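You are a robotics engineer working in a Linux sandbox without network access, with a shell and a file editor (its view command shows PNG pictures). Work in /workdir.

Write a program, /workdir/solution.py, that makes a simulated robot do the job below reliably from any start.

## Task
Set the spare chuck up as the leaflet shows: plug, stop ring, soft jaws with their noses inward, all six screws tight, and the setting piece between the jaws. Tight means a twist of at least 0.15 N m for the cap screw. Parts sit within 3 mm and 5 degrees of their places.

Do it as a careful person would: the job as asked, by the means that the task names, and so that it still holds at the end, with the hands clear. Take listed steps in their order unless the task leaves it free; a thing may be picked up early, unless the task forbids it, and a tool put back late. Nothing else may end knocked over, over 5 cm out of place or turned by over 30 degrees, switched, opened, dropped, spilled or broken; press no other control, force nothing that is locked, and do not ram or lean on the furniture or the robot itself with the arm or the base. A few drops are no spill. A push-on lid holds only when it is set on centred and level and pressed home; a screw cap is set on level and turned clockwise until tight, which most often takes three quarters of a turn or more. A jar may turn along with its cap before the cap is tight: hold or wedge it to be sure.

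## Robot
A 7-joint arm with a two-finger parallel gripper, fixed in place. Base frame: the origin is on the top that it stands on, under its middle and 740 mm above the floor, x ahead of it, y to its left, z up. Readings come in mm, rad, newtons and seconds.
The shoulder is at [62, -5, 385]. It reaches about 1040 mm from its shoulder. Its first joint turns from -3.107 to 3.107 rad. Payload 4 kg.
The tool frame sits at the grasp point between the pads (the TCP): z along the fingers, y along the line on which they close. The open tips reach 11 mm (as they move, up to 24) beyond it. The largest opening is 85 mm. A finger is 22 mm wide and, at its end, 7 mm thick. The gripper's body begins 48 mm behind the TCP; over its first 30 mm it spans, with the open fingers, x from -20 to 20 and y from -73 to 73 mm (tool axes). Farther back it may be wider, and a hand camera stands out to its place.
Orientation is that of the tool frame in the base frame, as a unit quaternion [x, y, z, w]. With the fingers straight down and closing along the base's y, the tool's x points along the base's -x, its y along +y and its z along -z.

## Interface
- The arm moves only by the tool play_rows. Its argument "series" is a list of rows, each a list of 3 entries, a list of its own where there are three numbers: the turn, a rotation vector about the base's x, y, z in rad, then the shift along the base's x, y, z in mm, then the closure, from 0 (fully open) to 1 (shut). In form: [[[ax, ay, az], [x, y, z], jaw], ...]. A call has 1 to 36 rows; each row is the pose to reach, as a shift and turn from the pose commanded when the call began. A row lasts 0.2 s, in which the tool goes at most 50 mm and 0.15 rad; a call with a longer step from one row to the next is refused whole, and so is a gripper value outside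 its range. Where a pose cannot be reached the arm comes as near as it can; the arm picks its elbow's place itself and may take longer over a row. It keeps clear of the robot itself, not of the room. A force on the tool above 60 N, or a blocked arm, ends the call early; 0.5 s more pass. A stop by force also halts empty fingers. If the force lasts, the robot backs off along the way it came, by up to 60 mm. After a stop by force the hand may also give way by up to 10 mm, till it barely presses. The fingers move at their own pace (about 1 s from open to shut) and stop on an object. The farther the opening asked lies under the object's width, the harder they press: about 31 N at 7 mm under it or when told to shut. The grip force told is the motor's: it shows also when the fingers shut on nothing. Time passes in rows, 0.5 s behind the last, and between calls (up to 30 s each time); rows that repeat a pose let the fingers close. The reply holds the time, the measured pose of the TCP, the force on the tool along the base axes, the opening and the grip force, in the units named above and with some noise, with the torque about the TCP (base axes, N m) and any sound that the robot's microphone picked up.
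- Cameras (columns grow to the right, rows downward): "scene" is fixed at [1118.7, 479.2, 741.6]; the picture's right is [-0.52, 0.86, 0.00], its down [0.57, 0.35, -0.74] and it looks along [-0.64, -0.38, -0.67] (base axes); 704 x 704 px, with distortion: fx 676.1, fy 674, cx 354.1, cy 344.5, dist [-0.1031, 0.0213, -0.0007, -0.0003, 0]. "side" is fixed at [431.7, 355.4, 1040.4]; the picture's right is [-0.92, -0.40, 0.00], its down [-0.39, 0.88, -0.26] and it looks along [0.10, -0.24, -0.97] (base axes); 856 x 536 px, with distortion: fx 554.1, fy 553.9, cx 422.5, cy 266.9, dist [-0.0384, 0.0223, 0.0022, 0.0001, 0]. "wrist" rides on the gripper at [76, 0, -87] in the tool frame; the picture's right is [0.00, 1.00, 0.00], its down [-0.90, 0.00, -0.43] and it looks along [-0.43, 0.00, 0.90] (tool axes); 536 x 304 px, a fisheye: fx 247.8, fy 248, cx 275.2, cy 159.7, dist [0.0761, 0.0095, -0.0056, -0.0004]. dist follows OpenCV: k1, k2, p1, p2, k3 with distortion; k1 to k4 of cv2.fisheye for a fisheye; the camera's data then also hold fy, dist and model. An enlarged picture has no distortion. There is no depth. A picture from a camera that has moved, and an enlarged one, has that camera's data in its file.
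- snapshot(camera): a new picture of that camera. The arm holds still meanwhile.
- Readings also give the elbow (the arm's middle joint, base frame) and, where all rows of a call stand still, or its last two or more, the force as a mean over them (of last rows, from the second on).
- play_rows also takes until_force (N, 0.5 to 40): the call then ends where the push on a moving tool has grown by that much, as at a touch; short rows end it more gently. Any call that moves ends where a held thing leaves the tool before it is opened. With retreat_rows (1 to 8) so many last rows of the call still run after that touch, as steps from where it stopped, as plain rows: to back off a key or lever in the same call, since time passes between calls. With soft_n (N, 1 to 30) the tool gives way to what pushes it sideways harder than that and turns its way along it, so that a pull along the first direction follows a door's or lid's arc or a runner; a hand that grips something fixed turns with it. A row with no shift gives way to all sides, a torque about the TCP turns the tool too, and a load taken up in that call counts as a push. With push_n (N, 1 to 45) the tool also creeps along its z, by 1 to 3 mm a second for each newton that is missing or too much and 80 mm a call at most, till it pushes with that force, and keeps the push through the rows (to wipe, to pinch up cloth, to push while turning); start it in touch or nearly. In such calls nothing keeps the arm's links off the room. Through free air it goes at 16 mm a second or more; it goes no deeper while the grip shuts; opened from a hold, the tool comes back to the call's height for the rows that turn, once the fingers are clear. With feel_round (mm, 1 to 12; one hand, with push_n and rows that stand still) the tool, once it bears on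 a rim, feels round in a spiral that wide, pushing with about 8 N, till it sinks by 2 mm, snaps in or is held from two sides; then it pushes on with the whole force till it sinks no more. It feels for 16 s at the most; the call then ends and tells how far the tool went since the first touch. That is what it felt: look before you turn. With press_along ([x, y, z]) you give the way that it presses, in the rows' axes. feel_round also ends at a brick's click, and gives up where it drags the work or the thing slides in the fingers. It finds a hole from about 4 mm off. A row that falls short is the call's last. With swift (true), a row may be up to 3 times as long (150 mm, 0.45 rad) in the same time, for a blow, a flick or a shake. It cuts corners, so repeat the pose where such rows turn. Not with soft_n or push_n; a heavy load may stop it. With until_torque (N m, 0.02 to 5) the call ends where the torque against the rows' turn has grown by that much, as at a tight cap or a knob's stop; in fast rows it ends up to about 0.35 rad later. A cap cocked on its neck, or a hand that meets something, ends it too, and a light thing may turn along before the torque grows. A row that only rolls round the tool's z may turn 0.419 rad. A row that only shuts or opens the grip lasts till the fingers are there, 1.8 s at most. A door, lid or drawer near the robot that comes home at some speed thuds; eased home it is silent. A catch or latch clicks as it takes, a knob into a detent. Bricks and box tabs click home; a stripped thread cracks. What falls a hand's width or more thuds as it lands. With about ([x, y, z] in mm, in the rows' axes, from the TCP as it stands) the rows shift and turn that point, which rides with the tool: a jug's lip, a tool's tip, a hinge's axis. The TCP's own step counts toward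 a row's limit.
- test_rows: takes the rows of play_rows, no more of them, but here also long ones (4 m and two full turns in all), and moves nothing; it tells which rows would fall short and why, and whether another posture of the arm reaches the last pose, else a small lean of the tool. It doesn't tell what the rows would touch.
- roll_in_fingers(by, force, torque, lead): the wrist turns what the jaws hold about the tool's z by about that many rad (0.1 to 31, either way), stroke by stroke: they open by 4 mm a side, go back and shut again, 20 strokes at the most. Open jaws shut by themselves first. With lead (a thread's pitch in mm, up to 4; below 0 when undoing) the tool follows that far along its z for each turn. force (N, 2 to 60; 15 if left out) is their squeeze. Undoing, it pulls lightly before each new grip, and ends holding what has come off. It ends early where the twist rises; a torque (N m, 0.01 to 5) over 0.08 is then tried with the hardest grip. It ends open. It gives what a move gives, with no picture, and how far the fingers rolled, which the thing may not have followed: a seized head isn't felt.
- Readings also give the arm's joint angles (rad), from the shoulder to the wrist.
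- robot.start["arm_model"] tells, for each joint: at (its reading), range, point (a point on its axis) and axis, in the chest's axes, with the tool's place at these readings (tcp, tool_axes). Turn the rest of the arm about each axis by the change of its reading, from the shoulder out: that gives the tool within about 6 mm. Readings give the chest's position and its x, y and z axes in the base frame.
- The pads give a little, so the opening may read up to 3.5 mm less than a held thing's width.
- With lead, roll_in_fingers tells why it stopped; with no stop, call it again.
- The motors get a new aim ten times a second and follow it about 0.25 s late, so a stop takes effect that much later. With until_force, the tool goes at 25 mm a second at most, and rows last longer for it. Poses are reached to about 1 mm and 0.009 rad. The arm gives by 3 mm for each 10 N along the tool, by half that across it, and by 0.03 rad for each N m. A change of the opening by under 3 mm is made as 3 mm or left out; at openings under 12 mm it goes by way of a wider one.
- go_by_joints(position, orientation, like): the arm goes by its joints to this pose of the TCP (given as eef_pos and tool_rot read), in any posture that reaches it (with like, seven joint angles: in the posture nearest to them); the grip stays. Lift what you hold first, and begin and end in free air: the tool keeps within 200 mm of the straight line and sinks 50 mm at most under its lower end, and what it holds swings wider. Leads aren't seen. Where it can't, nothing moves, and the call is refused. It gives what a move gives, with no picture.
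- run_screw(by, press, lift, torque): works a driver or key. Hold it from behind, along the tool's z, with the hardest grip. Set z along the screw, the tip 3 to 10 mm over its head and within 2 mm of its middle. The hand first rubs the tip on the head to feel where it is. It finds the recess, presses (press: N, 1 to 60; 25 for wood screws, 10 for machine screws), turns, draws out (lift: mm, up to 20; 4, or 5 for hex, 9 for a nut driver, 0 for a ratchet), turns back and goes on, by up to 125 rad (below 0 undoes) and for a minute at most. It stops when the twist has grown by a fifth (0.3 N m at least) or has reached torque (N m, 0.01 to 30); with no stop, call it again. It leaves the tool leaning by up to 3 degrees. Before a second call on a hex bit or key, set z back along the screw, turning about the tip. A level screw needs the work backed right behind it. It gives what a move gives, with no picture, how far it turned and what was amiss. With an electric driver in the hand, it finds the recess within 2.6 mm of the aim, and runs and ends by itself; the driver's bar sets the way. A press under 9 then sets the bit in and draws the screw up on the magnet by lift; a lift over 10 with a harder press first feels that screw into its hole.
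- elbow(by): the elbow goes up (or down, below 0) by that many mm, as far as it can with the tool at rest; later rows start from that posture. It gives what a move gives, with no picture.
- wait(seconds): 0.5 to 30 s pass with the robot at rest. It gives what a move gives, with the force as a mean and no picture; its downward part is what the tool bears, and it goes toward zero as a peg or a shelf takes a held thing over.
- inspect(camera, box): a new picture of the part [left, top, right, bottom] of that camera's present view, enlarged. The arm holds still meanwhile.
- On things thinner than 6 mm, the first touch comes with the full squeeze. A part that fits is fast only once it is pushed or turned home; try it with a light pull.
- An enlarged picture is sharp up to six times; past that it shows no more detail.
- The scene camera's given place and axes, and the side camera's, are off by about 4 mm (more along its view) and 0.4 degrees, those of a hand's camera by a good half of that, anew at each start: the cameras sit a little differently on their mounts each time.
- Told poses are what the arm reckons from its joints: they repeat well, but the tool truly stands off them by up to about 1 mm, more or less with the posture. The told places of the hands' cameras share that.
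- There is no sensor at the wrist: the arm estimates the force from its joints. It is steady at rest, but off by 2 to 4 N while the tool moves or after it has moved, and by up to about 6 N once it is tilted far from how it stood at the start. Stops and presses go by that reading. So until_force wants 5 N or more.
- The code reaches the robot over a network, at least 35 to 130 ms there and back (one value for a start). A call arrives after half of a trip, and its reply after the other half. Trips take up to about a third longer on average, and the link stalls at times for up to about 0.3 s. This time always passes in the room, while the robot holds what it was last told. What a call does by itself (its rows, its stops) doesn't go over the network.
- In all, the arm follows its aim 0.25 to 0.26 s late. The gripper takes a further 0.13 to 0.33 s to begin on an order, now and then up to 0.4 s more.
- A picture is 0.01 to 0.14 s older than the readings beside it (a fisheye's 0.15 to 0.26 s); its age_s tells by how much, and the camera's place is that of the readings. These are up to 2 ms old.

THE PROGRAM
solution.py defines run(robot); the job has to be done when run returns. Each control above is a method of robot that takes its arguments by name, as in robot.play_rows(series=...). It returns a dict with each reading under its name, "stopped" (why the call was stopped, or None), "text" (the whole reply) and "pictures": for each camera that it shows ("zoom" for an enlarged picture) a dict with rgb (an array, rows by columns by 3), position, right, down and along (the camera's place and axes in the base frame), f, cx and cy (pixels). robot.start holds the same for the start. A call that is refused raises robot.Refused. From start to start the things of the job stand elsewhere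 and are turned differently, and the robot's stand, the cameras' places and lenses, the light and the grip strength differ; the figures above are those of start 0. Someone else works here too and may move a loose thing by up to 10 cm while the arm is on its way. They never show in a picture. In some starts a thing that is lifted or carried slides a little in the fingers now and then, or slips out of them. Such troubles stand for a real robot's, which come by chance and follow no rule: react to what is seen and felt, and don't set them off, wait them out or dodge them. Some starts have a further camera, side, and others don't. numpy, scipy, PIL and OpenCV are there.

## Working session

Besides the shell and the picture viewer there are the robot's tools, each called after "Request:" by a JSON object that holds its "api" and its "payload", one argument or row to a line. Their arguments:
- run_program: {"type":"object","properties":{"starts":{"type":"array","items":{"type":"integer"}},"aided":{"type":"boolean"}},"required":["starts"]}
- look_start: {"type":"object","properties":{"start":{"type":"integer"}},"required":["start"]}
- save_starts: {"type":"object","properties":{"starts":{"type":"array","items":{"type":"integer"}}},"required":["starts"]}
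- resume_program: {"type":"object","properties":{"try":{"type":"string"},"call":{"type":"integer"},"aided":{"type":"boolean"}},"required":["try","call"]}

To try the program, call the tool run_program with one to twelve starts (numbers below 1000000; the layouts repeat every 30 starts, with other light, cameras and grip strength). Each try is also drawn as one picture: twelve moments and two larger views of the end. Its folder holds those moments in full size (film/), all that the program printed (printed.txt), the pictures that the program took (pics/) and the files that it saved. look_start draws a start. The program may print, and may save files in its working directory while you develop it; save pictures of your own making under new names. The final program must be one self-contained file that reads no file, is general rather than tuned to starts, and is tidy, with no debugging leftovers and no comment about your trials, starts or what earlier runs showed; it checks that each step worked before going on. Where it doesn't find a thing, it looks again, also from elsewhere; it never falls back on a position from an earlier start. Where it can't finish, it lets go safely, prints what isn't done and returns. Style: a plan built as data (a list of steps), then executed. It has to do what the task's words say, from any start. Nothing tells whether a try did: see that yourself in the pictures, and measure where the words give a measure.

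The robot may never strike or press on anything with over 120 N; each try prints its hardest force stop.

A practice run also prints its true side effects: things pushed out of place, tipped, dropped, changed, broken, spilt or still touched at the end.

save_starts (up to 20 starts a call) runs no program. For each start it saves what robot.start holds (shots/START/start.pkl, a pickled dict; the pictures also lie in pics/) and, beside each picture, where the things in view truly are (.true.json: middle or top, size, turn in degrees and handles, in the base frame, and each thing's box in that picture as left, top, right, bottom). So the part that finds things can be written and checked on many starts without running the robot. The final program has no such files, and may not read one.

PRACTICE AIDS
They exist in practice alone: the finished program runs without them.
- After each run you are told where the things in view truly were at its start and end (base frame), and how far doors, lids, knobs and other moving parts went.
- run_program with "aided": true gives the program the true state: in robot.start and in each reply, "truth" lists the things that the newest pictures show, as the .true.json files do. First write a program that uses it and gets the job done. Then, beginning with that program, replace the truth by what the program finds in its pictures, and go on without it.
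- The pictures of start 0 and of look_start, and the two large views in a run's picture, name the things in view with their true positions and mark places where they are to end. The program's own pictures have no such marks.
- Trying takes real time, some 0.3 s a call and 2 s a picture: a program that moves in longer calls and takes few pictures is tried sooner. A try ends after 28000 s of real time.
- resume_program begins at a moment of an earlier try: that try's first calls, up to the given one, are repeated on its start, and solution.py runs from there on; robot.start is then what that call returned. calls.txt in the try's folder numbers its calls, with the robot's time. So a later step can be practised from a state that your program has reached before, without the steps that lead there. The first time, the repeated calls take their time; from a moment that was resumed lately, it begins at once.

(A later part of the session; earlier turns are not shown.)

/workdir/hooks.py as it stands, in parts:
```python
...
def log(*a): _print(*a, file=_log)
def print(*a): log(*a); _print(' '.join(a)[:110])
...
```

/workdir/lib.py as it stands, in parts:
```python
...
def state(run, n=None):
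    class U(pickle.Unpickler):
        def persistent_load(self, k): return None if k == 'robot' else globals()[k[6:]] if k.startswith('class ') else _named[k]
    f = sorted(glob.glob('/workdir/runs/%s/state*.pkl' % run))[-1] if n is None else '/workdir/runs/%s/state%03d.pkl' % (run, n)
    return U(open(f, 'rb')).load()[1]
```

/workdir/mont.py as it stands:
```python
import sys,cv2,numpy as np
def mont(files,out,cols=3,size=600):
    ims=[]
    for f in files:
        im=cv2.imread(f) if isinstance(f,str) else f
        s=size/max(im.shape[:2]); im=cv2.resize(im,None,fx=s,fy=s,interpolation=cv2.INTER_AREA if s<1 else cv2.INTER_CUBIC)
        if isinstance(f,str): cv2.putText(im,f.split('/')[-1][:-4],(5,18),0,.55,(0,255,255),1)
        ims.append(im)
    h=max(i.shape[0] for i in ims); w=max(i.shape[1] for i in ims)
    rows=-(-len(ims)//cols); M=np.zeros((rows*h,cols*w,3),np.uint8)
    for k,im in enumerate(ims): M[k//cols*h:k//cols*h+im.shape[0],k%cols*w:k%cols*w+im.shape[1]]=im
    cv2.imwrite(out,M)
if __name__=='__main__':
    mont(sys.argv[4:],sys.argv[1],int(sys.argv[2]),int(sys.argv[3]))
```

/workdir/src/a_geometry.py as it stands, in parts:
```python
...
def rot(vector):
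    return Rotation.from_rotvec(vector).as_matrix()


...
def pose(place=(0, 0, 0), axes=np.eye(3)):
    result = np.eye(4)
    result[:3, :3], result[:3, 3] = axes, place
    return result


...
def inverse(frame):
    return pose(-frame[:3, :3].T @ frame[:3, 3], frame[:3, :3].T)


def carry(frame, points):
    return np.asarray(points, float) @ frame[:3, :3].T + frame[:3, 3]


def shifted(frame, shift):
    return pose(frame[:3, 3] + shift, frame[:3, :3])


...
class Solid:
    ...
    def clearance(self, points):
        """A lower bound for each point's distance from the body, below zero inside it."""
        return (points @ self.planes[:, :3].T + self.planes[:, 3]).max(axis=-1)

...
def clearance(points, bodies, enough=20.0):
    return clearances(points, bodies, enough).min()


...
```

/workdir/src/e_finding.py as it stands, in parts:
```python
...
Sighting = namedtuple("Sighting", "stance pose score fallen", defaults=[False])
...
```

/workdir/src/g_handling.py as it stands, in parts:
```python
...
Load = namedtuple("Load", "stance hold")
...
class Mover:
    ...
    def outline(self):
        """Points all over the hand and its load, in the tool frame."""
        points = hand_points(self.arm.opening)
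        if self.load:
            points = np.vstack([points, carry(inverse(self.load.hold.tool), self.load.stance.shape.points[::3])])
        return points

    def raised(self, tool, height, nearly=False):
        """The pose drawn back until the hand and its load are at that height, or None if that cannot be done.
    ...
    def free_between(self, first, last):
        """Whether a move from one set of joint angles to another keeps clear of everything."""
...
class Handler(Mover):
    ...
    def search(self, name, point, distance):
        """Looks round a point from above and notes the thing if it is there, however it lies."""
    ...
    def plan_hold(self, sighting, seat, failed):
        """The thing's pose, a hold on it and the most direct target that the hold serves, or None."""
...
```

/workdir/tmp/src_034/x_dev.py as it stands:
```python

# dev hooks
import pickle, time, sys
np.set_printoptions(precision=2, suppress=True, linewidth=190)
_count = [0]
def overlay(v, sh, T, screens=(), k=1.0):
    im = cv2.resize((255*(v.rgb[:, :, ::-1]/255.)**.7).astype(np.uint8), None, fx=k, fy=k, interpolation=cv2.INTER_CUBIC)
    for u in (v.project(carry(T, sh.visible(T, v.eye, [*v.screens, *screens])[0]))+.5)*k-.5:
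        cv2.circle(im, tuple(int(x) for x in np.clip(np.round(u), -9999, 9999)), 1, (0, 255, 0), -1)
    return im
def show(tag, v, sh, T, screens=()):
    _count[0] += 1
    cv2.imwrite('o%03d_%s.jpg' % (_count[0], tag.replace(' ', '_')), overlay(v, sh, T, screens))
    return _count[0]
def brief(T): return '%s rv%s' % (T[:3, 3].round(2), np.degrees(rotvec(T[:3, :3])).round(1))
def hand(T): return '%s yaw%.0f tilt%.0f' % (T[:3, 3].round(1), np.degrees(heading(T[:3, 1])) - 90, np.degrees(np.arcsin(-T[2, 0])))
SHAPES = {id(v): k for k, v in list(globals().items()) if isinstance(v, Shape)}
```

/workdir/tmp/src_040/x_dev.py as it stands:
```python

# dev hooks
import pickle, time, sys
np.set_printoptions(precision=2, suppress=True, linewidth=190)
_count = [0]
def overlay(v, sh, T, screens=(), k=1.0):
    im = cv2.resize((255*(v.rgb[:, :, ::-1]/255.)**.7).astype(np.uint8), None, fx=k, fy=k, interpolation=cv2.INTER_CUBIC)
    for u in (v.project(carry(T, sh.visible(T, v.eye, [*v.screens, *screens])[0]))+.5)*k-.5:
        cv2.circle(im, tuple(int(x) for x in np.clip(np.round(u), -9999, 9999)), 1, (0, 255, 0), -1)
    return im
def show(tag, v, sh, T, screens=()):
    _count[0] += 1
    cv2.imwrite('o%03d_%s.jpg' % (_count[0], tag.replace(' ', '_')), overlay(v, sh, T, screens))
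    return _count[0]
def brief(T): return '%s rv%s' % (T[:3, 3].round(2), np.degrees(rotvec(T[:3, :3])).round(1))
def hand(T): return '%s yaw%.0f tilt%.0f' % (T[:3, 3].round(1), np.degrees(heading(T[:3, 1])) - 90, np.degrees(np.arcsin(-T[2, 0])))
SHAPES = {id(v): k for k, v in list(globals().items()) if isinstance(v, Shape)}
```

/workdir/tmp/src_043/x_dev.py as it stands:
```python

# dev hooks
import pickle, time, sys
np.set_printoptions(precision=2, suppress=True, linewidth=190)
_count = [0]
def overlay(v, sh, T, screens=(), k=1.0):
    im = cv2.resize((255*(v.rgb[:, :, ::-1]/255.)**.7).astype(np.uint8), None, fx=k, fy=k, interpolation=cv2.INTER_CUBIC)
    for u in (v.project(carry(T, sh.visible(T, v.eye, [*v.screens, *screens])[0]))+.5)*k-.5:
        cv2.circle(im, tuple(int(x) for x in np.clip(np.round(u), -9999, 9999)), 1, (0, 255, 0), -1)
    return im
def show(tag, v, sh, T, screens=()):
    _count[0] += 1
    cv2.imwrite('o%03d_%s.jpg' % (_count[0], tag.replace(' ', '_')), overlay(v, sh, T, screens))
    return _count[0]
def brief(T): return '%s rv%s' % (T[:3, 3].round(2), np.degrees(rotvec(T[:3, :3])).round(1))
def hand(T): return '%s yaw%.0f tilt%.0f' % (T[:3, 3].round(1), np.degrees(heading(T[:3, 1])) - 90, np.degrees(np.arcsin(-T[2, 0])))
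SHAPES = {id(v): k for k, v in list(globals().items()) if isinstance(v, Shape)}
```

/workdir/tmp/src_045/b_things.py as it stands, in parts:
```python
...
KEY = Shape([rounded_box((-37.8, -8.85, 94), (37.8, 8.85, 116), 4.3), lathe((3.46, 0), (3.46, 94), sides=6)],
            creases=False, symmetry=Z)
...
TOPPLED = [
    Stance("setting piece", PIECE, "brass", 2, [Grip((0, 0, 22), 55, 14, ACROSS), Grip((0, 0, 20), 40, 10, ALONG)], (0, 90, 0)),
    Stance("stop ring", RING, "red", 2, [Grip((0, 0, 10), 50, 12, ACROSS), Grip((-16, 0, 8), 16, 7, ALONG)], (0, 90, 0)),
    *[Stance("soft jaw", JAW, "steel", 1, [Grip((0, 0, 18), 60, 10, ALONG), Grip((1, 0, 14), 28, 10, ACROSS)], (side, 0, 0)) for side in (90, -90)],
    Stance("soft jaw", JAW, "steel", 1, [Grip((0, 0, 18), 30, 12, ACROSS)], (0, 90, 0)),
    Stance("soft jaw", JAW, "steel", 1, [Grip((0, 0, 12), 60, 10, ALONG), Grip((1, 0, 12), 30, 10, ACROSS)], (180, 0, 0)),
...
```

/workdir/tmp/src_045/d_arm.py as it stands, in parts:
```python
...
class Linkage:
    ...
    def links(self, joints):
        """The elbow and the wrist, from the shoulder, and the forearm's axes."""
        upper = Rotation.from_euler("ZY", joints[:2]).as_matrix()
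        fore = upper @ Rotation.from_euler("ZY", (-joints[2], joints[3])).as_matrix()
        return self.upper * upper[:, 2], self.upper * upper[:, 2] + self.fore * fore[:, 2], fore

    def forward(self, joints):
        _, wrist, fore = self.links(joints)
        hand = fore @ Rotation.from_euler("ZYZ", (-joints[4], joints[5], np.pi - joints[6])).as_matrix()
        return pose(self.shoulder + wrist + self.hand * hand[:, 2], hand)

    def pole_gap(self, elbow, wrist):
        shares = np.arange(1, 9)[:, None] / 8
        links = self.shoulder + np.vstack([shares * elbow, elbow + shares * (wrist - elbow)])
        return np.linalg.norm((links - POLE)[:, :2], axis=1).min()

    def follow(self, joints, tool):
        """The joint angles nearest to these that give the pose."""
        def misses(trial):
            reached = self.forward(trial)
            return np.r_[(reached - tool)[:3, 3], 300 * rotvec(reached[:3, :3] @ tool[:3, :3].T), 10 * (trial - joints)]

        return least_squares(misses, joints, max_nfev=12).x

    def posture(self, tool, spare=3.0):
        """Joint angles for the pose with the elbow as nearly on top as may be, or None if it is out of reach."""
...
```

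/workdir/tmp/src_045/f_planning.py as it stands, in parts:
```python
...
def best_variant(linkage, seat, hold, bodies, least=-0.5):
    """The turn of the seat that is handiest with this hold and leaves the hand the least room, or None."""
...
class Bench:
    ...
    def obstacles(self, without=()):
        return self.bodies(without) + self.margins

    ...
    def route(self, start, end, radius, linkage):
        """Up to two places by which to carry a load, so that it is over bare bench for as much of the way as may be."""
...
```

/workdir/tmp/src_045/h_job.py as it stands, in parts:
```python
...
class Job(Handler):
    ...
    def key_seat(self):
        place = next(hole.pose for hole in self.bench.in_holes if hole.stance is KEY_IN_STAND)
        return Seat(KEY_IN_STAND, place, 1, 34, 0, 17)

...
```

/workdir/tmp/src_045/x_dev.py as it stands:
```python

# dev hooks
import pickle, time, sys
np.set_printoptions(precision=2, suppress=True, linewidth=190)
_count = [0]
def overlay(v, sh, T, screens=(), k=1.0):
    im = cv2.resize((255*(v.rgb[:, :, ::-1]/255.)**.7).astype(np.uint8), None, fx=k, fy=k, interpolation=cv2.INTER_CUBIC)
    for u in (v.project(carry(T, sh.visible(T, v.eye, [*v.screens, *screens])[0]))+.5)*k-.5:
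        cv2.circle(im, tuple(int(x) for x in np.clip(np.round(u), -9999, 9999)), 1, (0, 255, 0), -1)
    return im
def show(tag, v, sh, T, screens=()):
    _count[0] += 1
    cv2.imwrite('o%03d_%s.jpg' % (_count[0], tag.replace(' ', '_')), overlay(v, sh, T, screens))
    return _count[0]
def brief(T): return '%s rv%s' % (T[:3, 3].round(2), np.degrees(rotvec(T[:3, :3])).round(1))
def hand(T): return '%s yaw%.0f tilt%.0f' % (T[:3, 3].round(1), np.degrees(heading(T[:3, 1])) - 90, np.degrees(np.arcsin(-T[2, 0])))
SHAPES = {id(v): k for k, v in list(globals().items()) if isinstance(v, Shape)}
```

```bash
cd /workdir; awk '/== take the key/{f=1} f' runs/047_start413/log.txt | cut -c1-165 | grep -v 'peaks' | head -90
```

```text
== take the key  (call 222, t 372, wall 474)
  plan KEY_IN_STAND w18 [318.7 -49.6 114.3] yaw-180 tilt-0 -> KEY_IN_STAND [319. -50.   6.] drop0 cpu0.0
    #223 t374.5 go_b [317.7 -49.4 159.6] yaw-180 tilt-0 e[-1.   0.2  0.3] F[0.3, 0.2, -0.5] Mz0.02 w20.0 g0 q3,7[-0.   0.2]  
    #224 t375.7 play1 [318.4 -50.1 159.4] yaw-180 tilt0 e[-0.3 -0.5  0.1] F[-0.4, 0.1, -0.9] Mz-0.01 w32.0 g0 q3,7[-0.   0.2]  
  o059 examine KEY q0.88 at [318.07 -49.57   6.  ] rv[-0.  -0.   0.2] d[-0.61 -0.   -0.  ] dr[-0. -0. -0.] 
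  plan KEY_IN_STAND w18 [318.1 -49.6 114.3] yaw-180 tilt-0 -> KEY_IN_STAND [319. -50.   6.] drop0 cpu0.0
    #226 t378.5 play10 [318.2 -49.4 114.4] yaw-180 tilt0 e[0.1 0.2 0.1] F[1.0, 0.2, 1.4] Mz-0.04 w32.0 g0 q3,7[0.  0.2]  
    #227 t379.8 play1 [318.2 -49.4 114.4] yaw-180 tilt0 e[0.1 0.2 0.1] F[0.7, 0.3, 1.5] Mz-0.02 w17.6 g31 q3,7[0.  0.2]  
    #228 t381.0 play3 [317.9 -49.6 154.6] yaw-180 tilt0 e[-0.2 -0.   0.3] F[-0.1, -0.9, -0.8] Mz-0.18 w17.6 g30 q3,7[-0.   0.2]  
    #229 t381.8 play1 [318.  -49.7 160.3] yaw-180 tilt0 e[-0.1 -0.1 -0.1] F[-0.1, -1.8, -0.5] Mz-0.28 w17.6 g31 q3,7[-0.   0.2]  
    #230 t385.4 go_b [317.9 -49.9 166.4] yaw-237 tilt-0 e[ 0.3  0.2 -0. ] F[0.2, -0.7, 0.9] Mz-0.08 w17.6 g31 q3,7[ 0.  -0.8]  
    #231 t386.4 wait [318.  -50.  166.5] yaw-236 tilt-0 e[0.4 0.1 0.1] F[0.1, -0.7, 0.9] Mz-0.07 w17.6 g31 q3,7[ 0.  -0.8]  
  o060 sight_key KEY q0.82 at [319.07 -51.21  61.03] rv[  0.3  -0.  -56.2] d[ 1.87  0.06 -2.93] dr[ 0.3 -0.1 -0.2] 
    #233 t396.7 go_b [317.4 -50.  165.8] yaw-57 tilt0 e[-0.1 -0.1 -0.6] F[-0.2, -0.8, 0.1] Mz-0.05 w17.6 g31 q3,7[-0.   2.3]  
    #234 t397.7 wait [317.5 -50.  165.9] yaw-57 tilt0 e[ 0.  -0.1 -0.5] F[-0.2, -0.5, 0.3] Mz-0.04 w17.6 g31 q3,7[-0.   2.3]  
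  o061 sight_key KEY q0.81 at [317.52 -49.91  60.87] rv[ -0.   -0.1 123.6] d[ 0.23 -0.07 -3.37] dr[-0.   0.1 -0.3] 
== tighten screw 1  (call 235, t 398, wall 500)
    #236 t401.5 go_b [387.   81.4 157.1] yaw-78 tilt0 e[ 0.7  0.1 -0.1] F[-0.7, 0.0, -0.4] Mz0.12 w17.6 g31 q3,7[-0.   1.5]  
    #237 t403.5 go_b [518.7 148.6 156.6] yaw-78 tilt0 e[ 0.1 -0.  -0.6] F[-1.3, -0.8, 0.2] Mz-0.02 w17.6 g31 q3,7[0.  1.5]  
    #238 t404.8 go_b [526.1  97.1 192.4] yaw-79 tilt0 e[  7.5  63.5 -42.8] F[1.0, -2.4, 1.2] Mz-0.03 w0.0 g23 q3,7[-0.   1.6] the held thing left the tool; the comma
    #239 t405.8 wait [523.1 101.2 189.7] yaw-78 tilt0 e[-3.   4.1 -2.7] F[0.2, -0.3, 2.1] Mz-0.01 w0.0 g24 q3,7[-0.   1.6]  ['heard: thud, thud']
    #240 t407.2 play1 [523.1 101.2 189.7] yaw-78 tilt0 e[-3.   4.1 -2.7] F[0.1, -0.3, 2.2] Mz-0.01 w24.8 g0 q3,7[-0.   1.6]  
Trying to tighten screw 1: the key slipped out of the fingers.
== tighten screw 1  (call 240, t 407, wall 509)
    #241 t409.7 go_b [522.6  72.9 169.8] yaw-90 tilt-25 e[ 0.2 -0.2 -0.2] F[-0.3, 1.8, -0.1] Mz-0.26 w24.8 g0 q3,7[0.  2.2]  
    #242 t411.5 play1 [522.6  72.9 169.9] yaw-90 tilt-25 e[ 0.2 -0.2 -0.1] F[0.0, 1.9, -0.1] Mz-0.23 w85.2 g0 q3,7[-0.   2.2]  
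  o063 level_fit KEY q0.65 at [622.65 195.07   3.69] rv[ 65.2 -70.  -73.7] d[ 1.15 -0.45  0.  ] dr[-0.  -0.   1.5] TOPPLED10<-TOPPLED10 0.74 cpu0.4
  o064 leaning_fit KEY q0.80 at [622.6  193.97   6.14] rv[ 65.5 -72.  -72.9] d[ 1.09 -0.85  0.82] dr[-0.8 -1.5  0.8] TOPPLED10<-TOPPLED10 0.74 cpu0.7
  plan TOPPLED10 w76 [516.5 202.9  19.2] yaw-185 tilt-32 -> KEY_IN_STAND [319. -50.   6.] drop0 cpu0.5
    #245 t420.4 go_b [492.7 205.8  67.3] yaw-184 tilt-31 e[-0.4  0.5  0.1] F[1.3, -2.1, 1.1] Mz0.06 w85.2 g0 q3,7[0.  0.1]  
    #246 t421.3 play2 [492.7 204.9  57.7] yaw-184 tilt-31 e[-0.4 -0.4  0.1] F[0.1, -0.8, 3.6] Mz0.14 w85.2 g0 q3,7[-0.   0.1]  
    #247 t422.1 play1 [492.8 205.   57.9] yaw-184 tilt-31 e[-0.3 -0.3  0.3] F[0.2, -0.6, 3.4] Mz0.13 w85.2 g0 q3,7[-0.   0.1]  
  o065 examine KEY q0.68 at [623.07 191.96   4.52] rv[ 64.7 -70.6 -74.4] d[ 0.37 -1.71 -0.  ] dr[-0.  -0.  -0.2] 
  o066 level_fit KEY q0.47 at [622.9  190.36   3.69] rv[ 64.8 -70.6 -74.4] d[ 0.38 -3.44 -0.82] dr[ 0.8  1.5 -0.2] TOPPLED10<-TOPPLED10 1.80 cpu0.8
  o067 leaning_fit KEY q0.84 at [622.64 192.19  15.9 ] rv[ 69.7 -75.6 -71.1] d[ 0.16 -1.67  4.62] dr[ 0.4 -5.1 -0.1] TOPPLED10<-TOPPLED10 1.80 cpu0.7
  plan TOPPLED10 w76 [515.8 201.2  19.5] yaw-185 tilt-37 -> KEY_IN_STAND [319. -50.   6.] drop0 cpu0.4
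    #249 t425.1 play1 [489.3 204.   55.5] yaw-185 tilt-37 e[ 0.3  0.6 -0.1] F[1.2, -1.7, 1.1] Mz0.15 w85.2 g0 q3,7[ 0.  -0.1]  
    #250 t427.7 play10 [515.7 201.4  19.4] yaw-185 tilt-37 e[-0.1  0.2 -0.1] F[1.5, -0.1, 2.2] Mz0.08 w85.2 g0 q3,7[ 0.  -0.1]  
    #251 t429.5 play1 [515.7 201.3  19.5] yaw-185 tilt-37 e[-0.1  0.1 -0. ] F[1.3, -0.3, 2.4] Mz0.09 w76.0 g30 q3,7[ 0.  -0.1]  
    #252 t430.7 play3 [515.5 201.3  59.7] yaw-185 tilt-37 e[-0.3  0.1  0.2] F[0.5, -1.2, 0.2] Mz-0.04 w76.0 g30 q3,7[ 0. -0.]  
  regrip z106.9
    #253 t433.4 play7 [515.9 201.7 249.6] yaw-185 tilt-37 e[ 0.1  0.5 -0.1] F[1.3, -0.5, 1.8] Mz-0.01 w76.0 g31 q3,7[1.1 0.4]  
    #254 t441.2 go_b [330.4 -17.8 291.5] yaw-270 tilt47 e[ 14.4  41.9 -45.4] F[-0.4, 0.7, 1.2] Mz-0.07 w54.0 g1 q3,7[ 0.1 -0.4] the held thing left the tool; the com
    #255 t442.2 wait [330.5 -17.7 291. ] yaw-269 tilt47 e[ 0.1  0.1 -0.5] F[1.1, 0.9, 0.4] Mz0.04 w0.0 g18 q3,7[ 0.1 -0.4]  ['heard: thud, thud, thud']
    #256 t444.2 play1 [330.9 -17.9 290.9] yaw-269 tilt47 e[ 0.5 -0.1 -0.6] F[1.1, 1.0, 0.4] Mz0.03 w83.6 g0 q3,7[ 0.1 -0.4]  
Trying to tighten screw 1: the key slipped out of the fingers.
== tighten screw 1  (call 256, t 444, wall 548)
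    #257 t451.3 go_b [355.9   6.4 169.6] yaw30 tilt-25 e[ 0.1  0.1 -0.4] F[0.3, -2.0, 0.2] Mz-0.06 w83.6 g0 q3,7[ 0.4 -2.6]  
    #258 t452.1 play1 [356.    6.4 169.8] yaw30 tilt-25 e[ 0.2  0.1 -0.2] F[0.5, -2.0, 0.0] Mz-0.06 w83.6 g0 q3,7[ 0.4 -2.6]  
  o068 search KEY q0.21 at [319.42 -47.97   6.  ] rv[-0.  -0.  -4.1] d[ 0.73  1.6  -0.  ] dr[-0.  -0.  -4.3] 
    #261 t454.8 go_b [523.6 131.4 230. ] yaw90 tilt-25 e[-0.2  0.2  0. ] F[0.3, -3.2, 0.3] Mz-0.03 w83.6 g0 q3,7[ 0.  -2.3]  
    #262 t455.6 play1 [523.4 131.  230.1] yaw90 tilt-25 e[-0.4 -0.2  0.1] F[0.1, -3.1, 0.4] Mz-0.03 w83.6 g0 q3,7[ 0.  -2.3]  
    #264 t458.1 go_b [344.3 -35.8 269.9] yaw30 tilt-25 e[ 0.1 -0.  -0.1] F[0.7, -1.3, -1.5] Mz-0.19 w83.6 g0 q3,7[ 0.  -2.8]  
    #265 t458.8 play1 [344.7 -35.7 269.7] yaw30 tilt-25 e[ 0.5  0.1 -0.3] F[0.7, -1.4, -1.8] Mz-0.18 w83.6 g0 q3,7[ 0.  -2.8]  
  o071 search KEY q0.32 at [318.68 -42.2    6.  ] rv[ 0.  -0.   0.2] d[-0.01  7.38  0.  ] dr[ 0. -0. -0.] 
  o073 level_fit KEY q0.00 at [97.32 80.13  3.69] rv[81.6 35.8 37.8] d[-37.1   21.97 -51.27] dr[-70.5 -61.   10.1] TOPPLED10<-TOPPLED13 0.26 cpu0.4
  o074 leaning_fit KEY q0.20 at [191.36 110.39  58.92] rv[ 87.1 -47.6  42. ] d[13.73 33.74 -5.25] dr[-64.7 -65.2 -73.3] TOPPLED10<-TOPPLED13 0.26 cpu5.2
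    #269 t466.1 go_b [374.9 -98.1 229.6] yaw30 tilt-25 e[-0.2 -0.8 -0.4] F[1.2, -1.8, -0.4] Mz-0.16 w83.6 g0 q3,7[ 0.  -2.7]  
    #270 t466.9 play1 [374.8 -97.7 230.1] yaw30 tilt-25 e[-0.3 -0.4  0.1] F[1.1, -1.3, 0.0] Mz-0.15 w83.6 g0 q3,7[ 0.  -2.7]  
  o075 search KEY q0.18 at [319.28 -52.32   6.  ] rv[ 0.  -0.  41.5] d[ 0.59 -2.75  0.  ] dr[ 0.  -0.  41.3] 
    #273 t469.6 go_b [205.1 -99.3 230.1] yaw30 tilt-25 e[-0.  -0.4  0.1] F[1.2, -1.7, -1.6] Mz-0.15 w83.6 g0 q3,7[ 0.1 -2.7]  
    #274 t470.4 play1 [205.3 -99.2 230. ] yaw30 tilt-25 e[ 0.2 -0.3  0. ] F[1.1, -1.8, -1.7] Mz-0.14 w83.6 g0 q3,7[ 0.1 -2.7]  
    #276 t473.7 go_b [503.5 146.1 229.2] yaw-240 tilt-25 e[-0.1  0.1 -0.8] F[0.1, -2.9, 0.9] Mz0.02 w83.6 g0 q3,7[ 0. -2.]  
    #277 t474.4 play1 [503.7 146.5 230.2] yaw-240 tilt-25 e[0.1 0.5 0.2] F[0.0, -2.9, 1.1] Mz0.06 w83.6 g0 q3,7[ 0. -2.]  
    #279 t476.5 go_b [332.8 144.6 250.6] yaw-240 tilt-25 e[-0.8  0.1  0.6] F[-0.1, -1.3, 0.6] Mz0.03 w83.6 g0 q3,7[-0.  -2.3]  
    #280 t477.2 play1 [333.3 144.6 250. ] yaw-240 tilt-25 e[-0.3  0.1  0. ] F[-0.1, -1.5, 0.7] Mz0.03 w83.6 g0 q3,7[-0.  -2.3]  
    #282 t480.3 go_b [520.5 -81.  240.1] yaw-270 tilt-25 e[ 0.1 -0.5  0.1] F[0.1, -1.1, 1.8] Mz0.02 w83.6 g0 q3,7[ 0.1 -2. ]  
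    #283 t481.0 play1 [520.4 -80.5 240.1] yaw-270 tilt-25 e[ 0.  -0.   0.1] F[0.1, -1.0, 1.8] Mz0.01 w83.6 g0 q3,7[ 0.1 -2. ]  
  o081 level_fit KEY q0.00 at [ 463.01 -264.33   20.69] rv[58.2 79.4 83.7] d[ 12.6  -12.86   0.33] dr[ 0.  -0.  19.4] TOPPLED10<-TOPPLED10 0.18 cpu0.4
  o082 leaning_fit KEY q0.20 at [ 441.33 -257.29   52.59] rv[17.2 93.1 39.8] d[-8.43 -7.88 27.05] dr[-54.1  -1.7  15.6] TOPPLED10<-TOPPLED10 0.18 cpu5.6
    #286 t491.3 go_b [192.3 142.1 229.9] yaw60 tilt-25 e[-0.3  0.  -0.1] F[-0.1, -2.9, -0.1] Mz-0.10 w83.6 g0 q3,7[ 0.6 -2.8]  
    #287 t492.1 play1 [192.6 142.1 229.9] yaw60 tilt-25 e[-0.   0.  -0.1] F[0.1, -2.8, 0.0] Mz-0.11 w83.6 g0 q3,7[ 0.6 -2.8]  
    #289 t496.2 go_b [673.3 147.4 229.8] yaw-240 tilt-25 e[-0.3 -0.2 -0.2] F[-0.1, 0.0, -1.0] Mz0.01 w83.6 g0 q3,7[-0.  -1.7]  
    #290 t496.9 play1 [673.2 147.3 229.8] yaw-240 tilt-25 e[-0.4 -0.3 -0.2] F[0.4, -1.3, -0.6] Mz0.06 w83.6 g0 q3,7[-0.  -1.7]  
    #292 t499.0 go_b [690.  -78.9 229.6] yaw-270 tilt-25 e[-0.3 -0.  -0.4] F[0.5, -1.4, -0.3] Mz-0.08 w83.6 g0 q3,7[ 0.  -1.8]  
    #293 t499.8 play1 [689.9 -79.1 229.5] yaw-270 tilt-25 e[-0.4 -0.2 -0.5] F[-0.1, -1.2, -0.4] Mz-0.01 w83.6 g0 q3,7[ 0.  -1.8]  
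  o086 level_fit KEY q0.00 at [ 652.51 -259.03   21.69] rv[ 60.7 -76.2 -80.3] d[ 6.79 -4.69 -0.45] dr[-0.   0.  -7.4] TOPPLED10<-TOPPLED10 0.18 cpu0.4
  o087 leaning_fit KEY q0.38 at [ 563.45 -203.91  132.7 ] rv[169.6 -27.7 -12.4] d[-35.25  31.2   50.64] dr[ 52.7 -71.3  56.5] TOPPLED13<-TOPPLED10 0.18 cpu5.7
    #296 t509.7 go_b [832.8 139.5 229.7] yaw-210 tilt-25 e[ 0.2  0.6 -0.3] F[0.7, -1.3, 1.6] Mz0.03 w83.6 g0 q3,7[-0.  -0.9]  
    #297 t510.4 play1 [832.7 139.3 229.7] yaw-210 tilt-25 e[ 0.1  0.4 -0.3] F[0.5, -1.2, 1.8] Mz0.01 w83.6 g0 q3,7[-0.  -0.9]  
    #299 t513.2 go_b [835.4 -90.1 229.8] yaw-210 tilt-25 e[ 0.6  1.  -0.2] F[0.1, -1.2, 1.1] Mz0.06 w83.6 g0 q3,7[-0.  -0.6]  
    #300 t514.7 play1 [834.7 -91.8 229.6] yaw-210 tilt-25 e[-0.1 -0.7 -0.4] F[-0.1, -1.0, 1.3] Mz0.10 w83.6 g0 q3,7[-0.  -0.6]  
Trying to tighten screw 1: no key was found that the hand can take.
== tighten screw 1  (call 301, t 515, wall 639)
    #302 t520.8 go_b [316.1  17.6 229.8] yaw-240 tilt-25 e[-0.5 -0.3 -0.2] F[0.0, -0.5, 0.4] Mz-0.10 w83.6 g0 q3,7[ 0.  -2.3]  
    #303 t521.5 play1 [316.5  17.9 230.3] yaw-240 tilt-25 e[-0.1  0.   0.3] F[0.7, -1.9, -0.1] Mz-0.07 w83.6 g0 q3,7[ 0.  -2.3]  
  o090 search KEY q0.26 at [319.24 -47.83   6.  ] rv[-0.  -0.   0.2] d[ 0.56  1.74 -0.  ] dr[-0. -0.  0.] 
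    #306 t524.8 go_b [499.  117.4 229.9] yaw-210 tilt-25 e[ 0.7  0.1 -0.1] F[0.8, -0.2, 1.4] Mz0.05 w83.6 g0 q3,7[ 0.  -1.7]  
    #307 t525.6 play1 [498.7 117.5 230.1] yaw-210 tilt-25 e[0.4 0.2 0.1] F[0.6, -0.2, 1.6] Mz0.06 w83.6 g0 q3,7[ 0.  -1.7]  
    #309 t527.8 go_b [304.8 -24.5 270.5] yaw-240 tilt-25 e[-0.1 -0.4  0.5] F[0.8, -1.2, 1.8] Mz-0.06 w83.6 g0 q3,7[ 0.  -2.1]  
```

View /workdir/runs/047_start413/film.png

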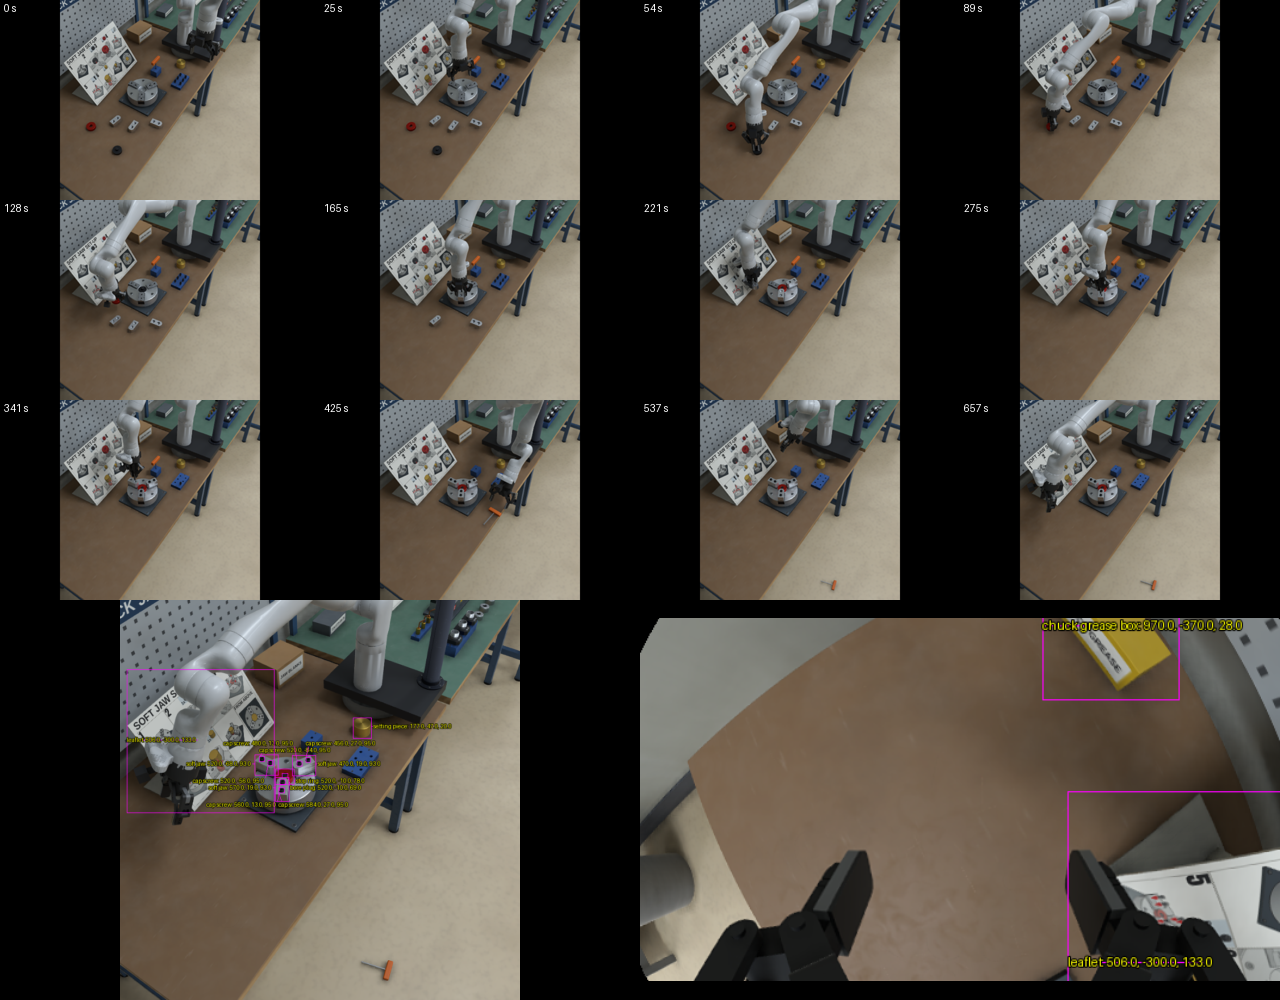

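```bash
cd /workdir && cat > tmp/c1.py <<'E'
exec(open('/workdir/lib.py').read())
job=state('047_start413',240)
arm=job.arm; b=job.bench; L=arm.linkage
place=pose((622.64,192.19,4),rot(np.radians([64.8,-70.6,-74.4])))
s=Sighting(TOPPLED[10],place,2,True)
plan=job.plan_hold(s,job.key_seat._replace(turns=24),[])
place,hold,target=plan
tool=shifted(place@hold.tool,40*Z); arm.aim=arm.tool=tool; arm.joints=L.posture(tool); arm.opening=76
job.load=Load(s.stance,hold); job.astray=None
pl=best_variant(L,target,hold,b.obstacles()); goal=shifted(pl,(target.entry+13)*Z)@hold.tool
print(hand(tool),hand(goal),L.posture(tool).round(2),L.posture(goal).round(2))
middle=carry(inverse(hold.tool),KEY.middle)
for p in b.route(carry(tool,middle),carry(goal,middle),s.stance.half.max(),L): print('route',p)
pts=job.outline()
for h in (0,52,70,100,128,150,180,230):
    a,e=job.raised(tool,h),job.raised(goal,h)
    if a is None or e is None: print(h,a is None,e is None); continue
    qa,qe=L.follow(arm.joints,a),L.posture(e)
    if qe is None: print(h,'no posture'); continue
    rows=[]
    for q in np.linspace(qa,qe,9):
        t=L.forward(q); hp=carry(t,pts); rows.append('%s low%d cl%d pole%d'%(t[:3,3].round(),hp[:,2].min(),clearance(hp,b.obstacles()),L.pole_gap(*L.links(q)[:2])))
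    print(h,job.free_between(qa,qe),rows)
E
python3 tmp/c1.py
```

```text
[516.1 201.4  60.2] yaw-185 tilt-38 [316.  -59.9 160.6] yaw75 tilt49 [ 0.69  0.98 -0.    2.18 -0.75 -0.68 -0.02] [-0.97  0.81 -0.    2.2  -0.78  0.95 -0.13]
0 False ['[516. 201.  60.] low40 cl20 pole198', '[502. 120.  36.] low-2 cl-6 pole207', '[472.  55.  22.] low-34 cl-20 pole215', '[433.  10.  18.] low-54 cl-21 pole222', '[395. -19.  26.] low-60 cl-17 pole227', '[362. -34.  45.] low-52 cl-14 pole232', '[339. -42.  74.] low-30 cl-9 pole234', '[324. -49. 113.] low4 cl-18 pole236', '[316. -60. 161.] low53 cl12 pole236']
52 False ['[516. 201.  72.] low51 cl20 pole198', '[502. 121.  46.] low8 cl-1 pole206', '[472.  57.  31.] low-25 cl-21 pole214', '[434.  11.  26.] low-46 cl-20 pole221', '[396. -17.  32.] low-54 cl-11 pole227', '[364. -33.  49.] low-48 cl-11 pole231', '[340. -41.  77.] low-27 cl-8 pole234', '[325. -49. 114.] low6 cl-18 pole236', '[316. -60. 161.] low53 cl12 pole236']
70 False ['[516. 201.  90.] low69 cl20 pole197', '[503. 124.  64.] low26 cl2 pole205', '[475.  62.  49.] low-7 cl-25 pole213', '[439.  17.  44.] low-28 cl-20 pole220', '[403. -12.  50.] low-36 cl-12 pole225', '[371. -29.  67.] low-30 cl4 pole229', '[346. -40.  95.] low-10 cl0 pole232', '[328. -48. 132.] low23 cl-15 pole234', '[316. -60. 178.] low70 cl20 pole234']
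100 False ['[516. 201. 120.] low99 cl20 pole196', '[505. 130.  94.] low56 cl17 pole204', '[480.  72.  79.] low22 cl-29 pole211', '[448.  28.  75.] low1 cl-29 pole217', '[414.  -3.  81.] low-5 cl-11 pole222', '[383. -23.  98.] low0 cl6 pole226', '[356. -36. 126.] low21 cl14 pole229', '[335. -48. 163.] low54 cl14 pole231', '[316. -60. 208.] low100 cl20 pole231']
128 False ['[516. 201. 148.] low127 cl20 pole194', '[507. 136. 123.] low84 cl20 pole202', '[486.  82. 108.] low51 cl-15 pole209', '[457.  39. 104.] low31 cl-29 pole215', '[426.   7. 111.] low24 cl-29 pole220', '[396. -16. 129.] low31 cl14 pole224', '[367. -33. 156.] low51 cl20 pole226', '[341. -47. 192.] low83 cl20 pole227', '[316. -60. 236.] low128 cl20 pole227']
150 False ['[516. 201. 170.] low149 cl20 pole193', '[509. 142. 145.] low107 cl20 pole200', '[491.  91. 131.] low75 cl5 pole207', '[466.  49. 128.] low55 cl-14 pole213', '[437.  16. 135.] low49 cl-21 pole217', '[407.  -9. 153.] low55 cl0 pole221', '[376. -30. 180.] low75 cl20 pole224', '[346. -46. 215.] low107 cl20 pole225', '[316. -60. 258.] low150 cl20 pole225']
180 False ['[516. 201. 199.] low178 cl20 pole189', '[514. 151. 176.] low139 cl20 pole198', '[502. 105. 164.] low109 cl20 pole204', '[482.  65. 162.] low91 cl-4 pole210', '[456.  31. 171.] low85 cl0 pole215', '[426.   1. 188.] low92 cl20 pole218', '[392. -24. 214.] low110 cl20 pole220', '[355. -44. 248.] low140 cl20 pole221', '[316. -60. 288.] low180 cl20 pole221']
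230 True ['[516. 201. 249.] low228 cl20 pole199', '[540. 175. 243.] low215 cl20 pole203', '[552. 141. 243.] low203 cl20 pole207', '[548. 102. 247.] low191 cl20 pole210', '[528.  60. 254.] low183 cl20 pole213', '[492.  20. 266.] low180 cl20 pole214', '[442. -15. 282.] low184 cl20 pole216', '[382. -43. 306.] low199 cl20 pole216', '[316. -60. 338.] low230 cl20 pole216']<string>:25: DeprecationWarning: Pickle, copy, and deepcopy support will be removed from itertools in Python 3.14.
```

```bash
cd /workdir && cat > tmp/slipz.py <<'E'
import glob,re
for f in sorted(glob.glob('runs/04[037]_*/log.txt')):
    L=open(f).read().split('\n'); step=''
    for i,l in enumerate(L):
        if l.startswith('=='): step=l[3:25]
        if 'left the tool' in l:
            m=re.search(r'#(\d+) t\S+ (\S+) \[(.*?)\] (yaw\S+ tilt\S+)',l); print(f[5:17],step,m.group(1),m.group(2),m.group(3),m.group(4))
E
python3 tmp/slipz.py
```

```text
040_start230 put the stop ring on t 45 play3 873.7   7.2  67.7 yaw-13 tilt24
040_start230 put the stop ring on t 60 go_b 807.2  44.  108.3 yaw78 tilt11
040_start230 put in screw 6  (call  655 play3 701.1  68.   89.4 yaw-179 tilt0
040_start231 set soft jaw 3, nose i 134 go_b  672.1 -107.2   82.1 yaw-93 tilt0
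040_start234 set soft jaw 2, nose i 98 go_b 501.  551.7  81.  yaw-97 tilt-0
040_start234 set soft jaw 3, nose i 138 go_b 388.8 576.2  81.3 yaw-177 tilt-0
040_start234 put in screw 2  (call  276 go_b 175.  381.3 117.2 yaw-119 tilt1
040_start234 put in screw 4  (call  412 go_b 349.1 541.1 100.  yaw-122 tilt-0
040_start235 set soft jaw 2, nose i 187 play3 428.9 601.8  69.8 yaw-96 tilt-0
040_start239 put the setting piece  389 play3  -39.3 -209.5   91.5 yaw56 tilt6
043_start300 set soft jaw 3, nose i 100 go_b 737.3 -36.   81.  yaw-201 tilt-0
043_start300 put in screw 2  (call  302 go_b 466.3 162.9 107.3 yaw-181 tilt-0
043_start300 put in screw 6  (call  414 play3  389.7 -158.7  177.4 yaw-195 tilt-0
043_start300 put in screw 6  (call  452 play7 692.  -24.8 257.8 yaw59 tilt30
043_start300 put in screw 6  (call  591 go_b  687.2 -137.7   95.8 yaw-229 tilt0
043_start313 tighten screw 1  (call 236 go_b 400.   33.5 161.4 yaw-213 tilt-0
043_start315 put the plug in the bo 28 go_b 495.7 464.  147.7 yaw-208 tilt24
043_start316 put the plug in the bo 26 play3 830.9 141.4  84.3 yaw35 tilt18
043_start316 put the stop ring on t 59 go_b 826.8 -53.7  89.  yaw-52 tilt24
043_start316 put in screw 6  (call  242 go_b 446.8 -35.1 177.5 yaw-195 tilt-0
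043_start319 tighten screw 2  (call 344 go_b 412.5  54.8 163.5 yaw-74 tilt0
043_start322 put in screw 3  (call  153 go_b 410.9  53.8 100.8 yaw-180 tilt-0
043_start322 put in screw 6  (call  254 play1 321.6  45.9 118.5 yaw-195 tilt0
047_start407 put the stop ring on t 46 go_b  256.1 -159.8   78.2 yaw-212 tilt6
047_start407 put the stop ring on t 59 play1  243.2 -168.9   68.9 yaw-209 tilt-0
047_start410 put the stop ring on t 48 go_b 718.5  96.7 102.  yaw-263 tilt24
047_start410 put in screw 2  (call  154 go_b 326.9 149.  111.7 yaw-181 tilt0
047_start410 put in screw 2  (call  175 go_b 602.5 159.3  79.5 yaw-182 tilt5
047_start410 put in screw 2  (call  188 play5 566.6 162.4 194.2 yaw-183 tilt-46
047_start410 put in screw 2  (call  208 play3 575.8 152.4  73.4 yaw-134 tilt30
047_start413 tighten screw 1  (call 238 go_b 526.1  97.1 192.4 yaw-79 tilt0
047_start413 tighten screw 1  (call 254 go_b 330.4 -17.8 291.5 yaw-270 tilt47
047_start419 set soft jaw 3, nose i 98 go_b -106.7 -665.1   83.5 yaw-203 tilt-0
047_start419 set soft jaw 3, nose i 112 go_b  -98.6 -666.4   81.1 yaw-210 tilt0
```

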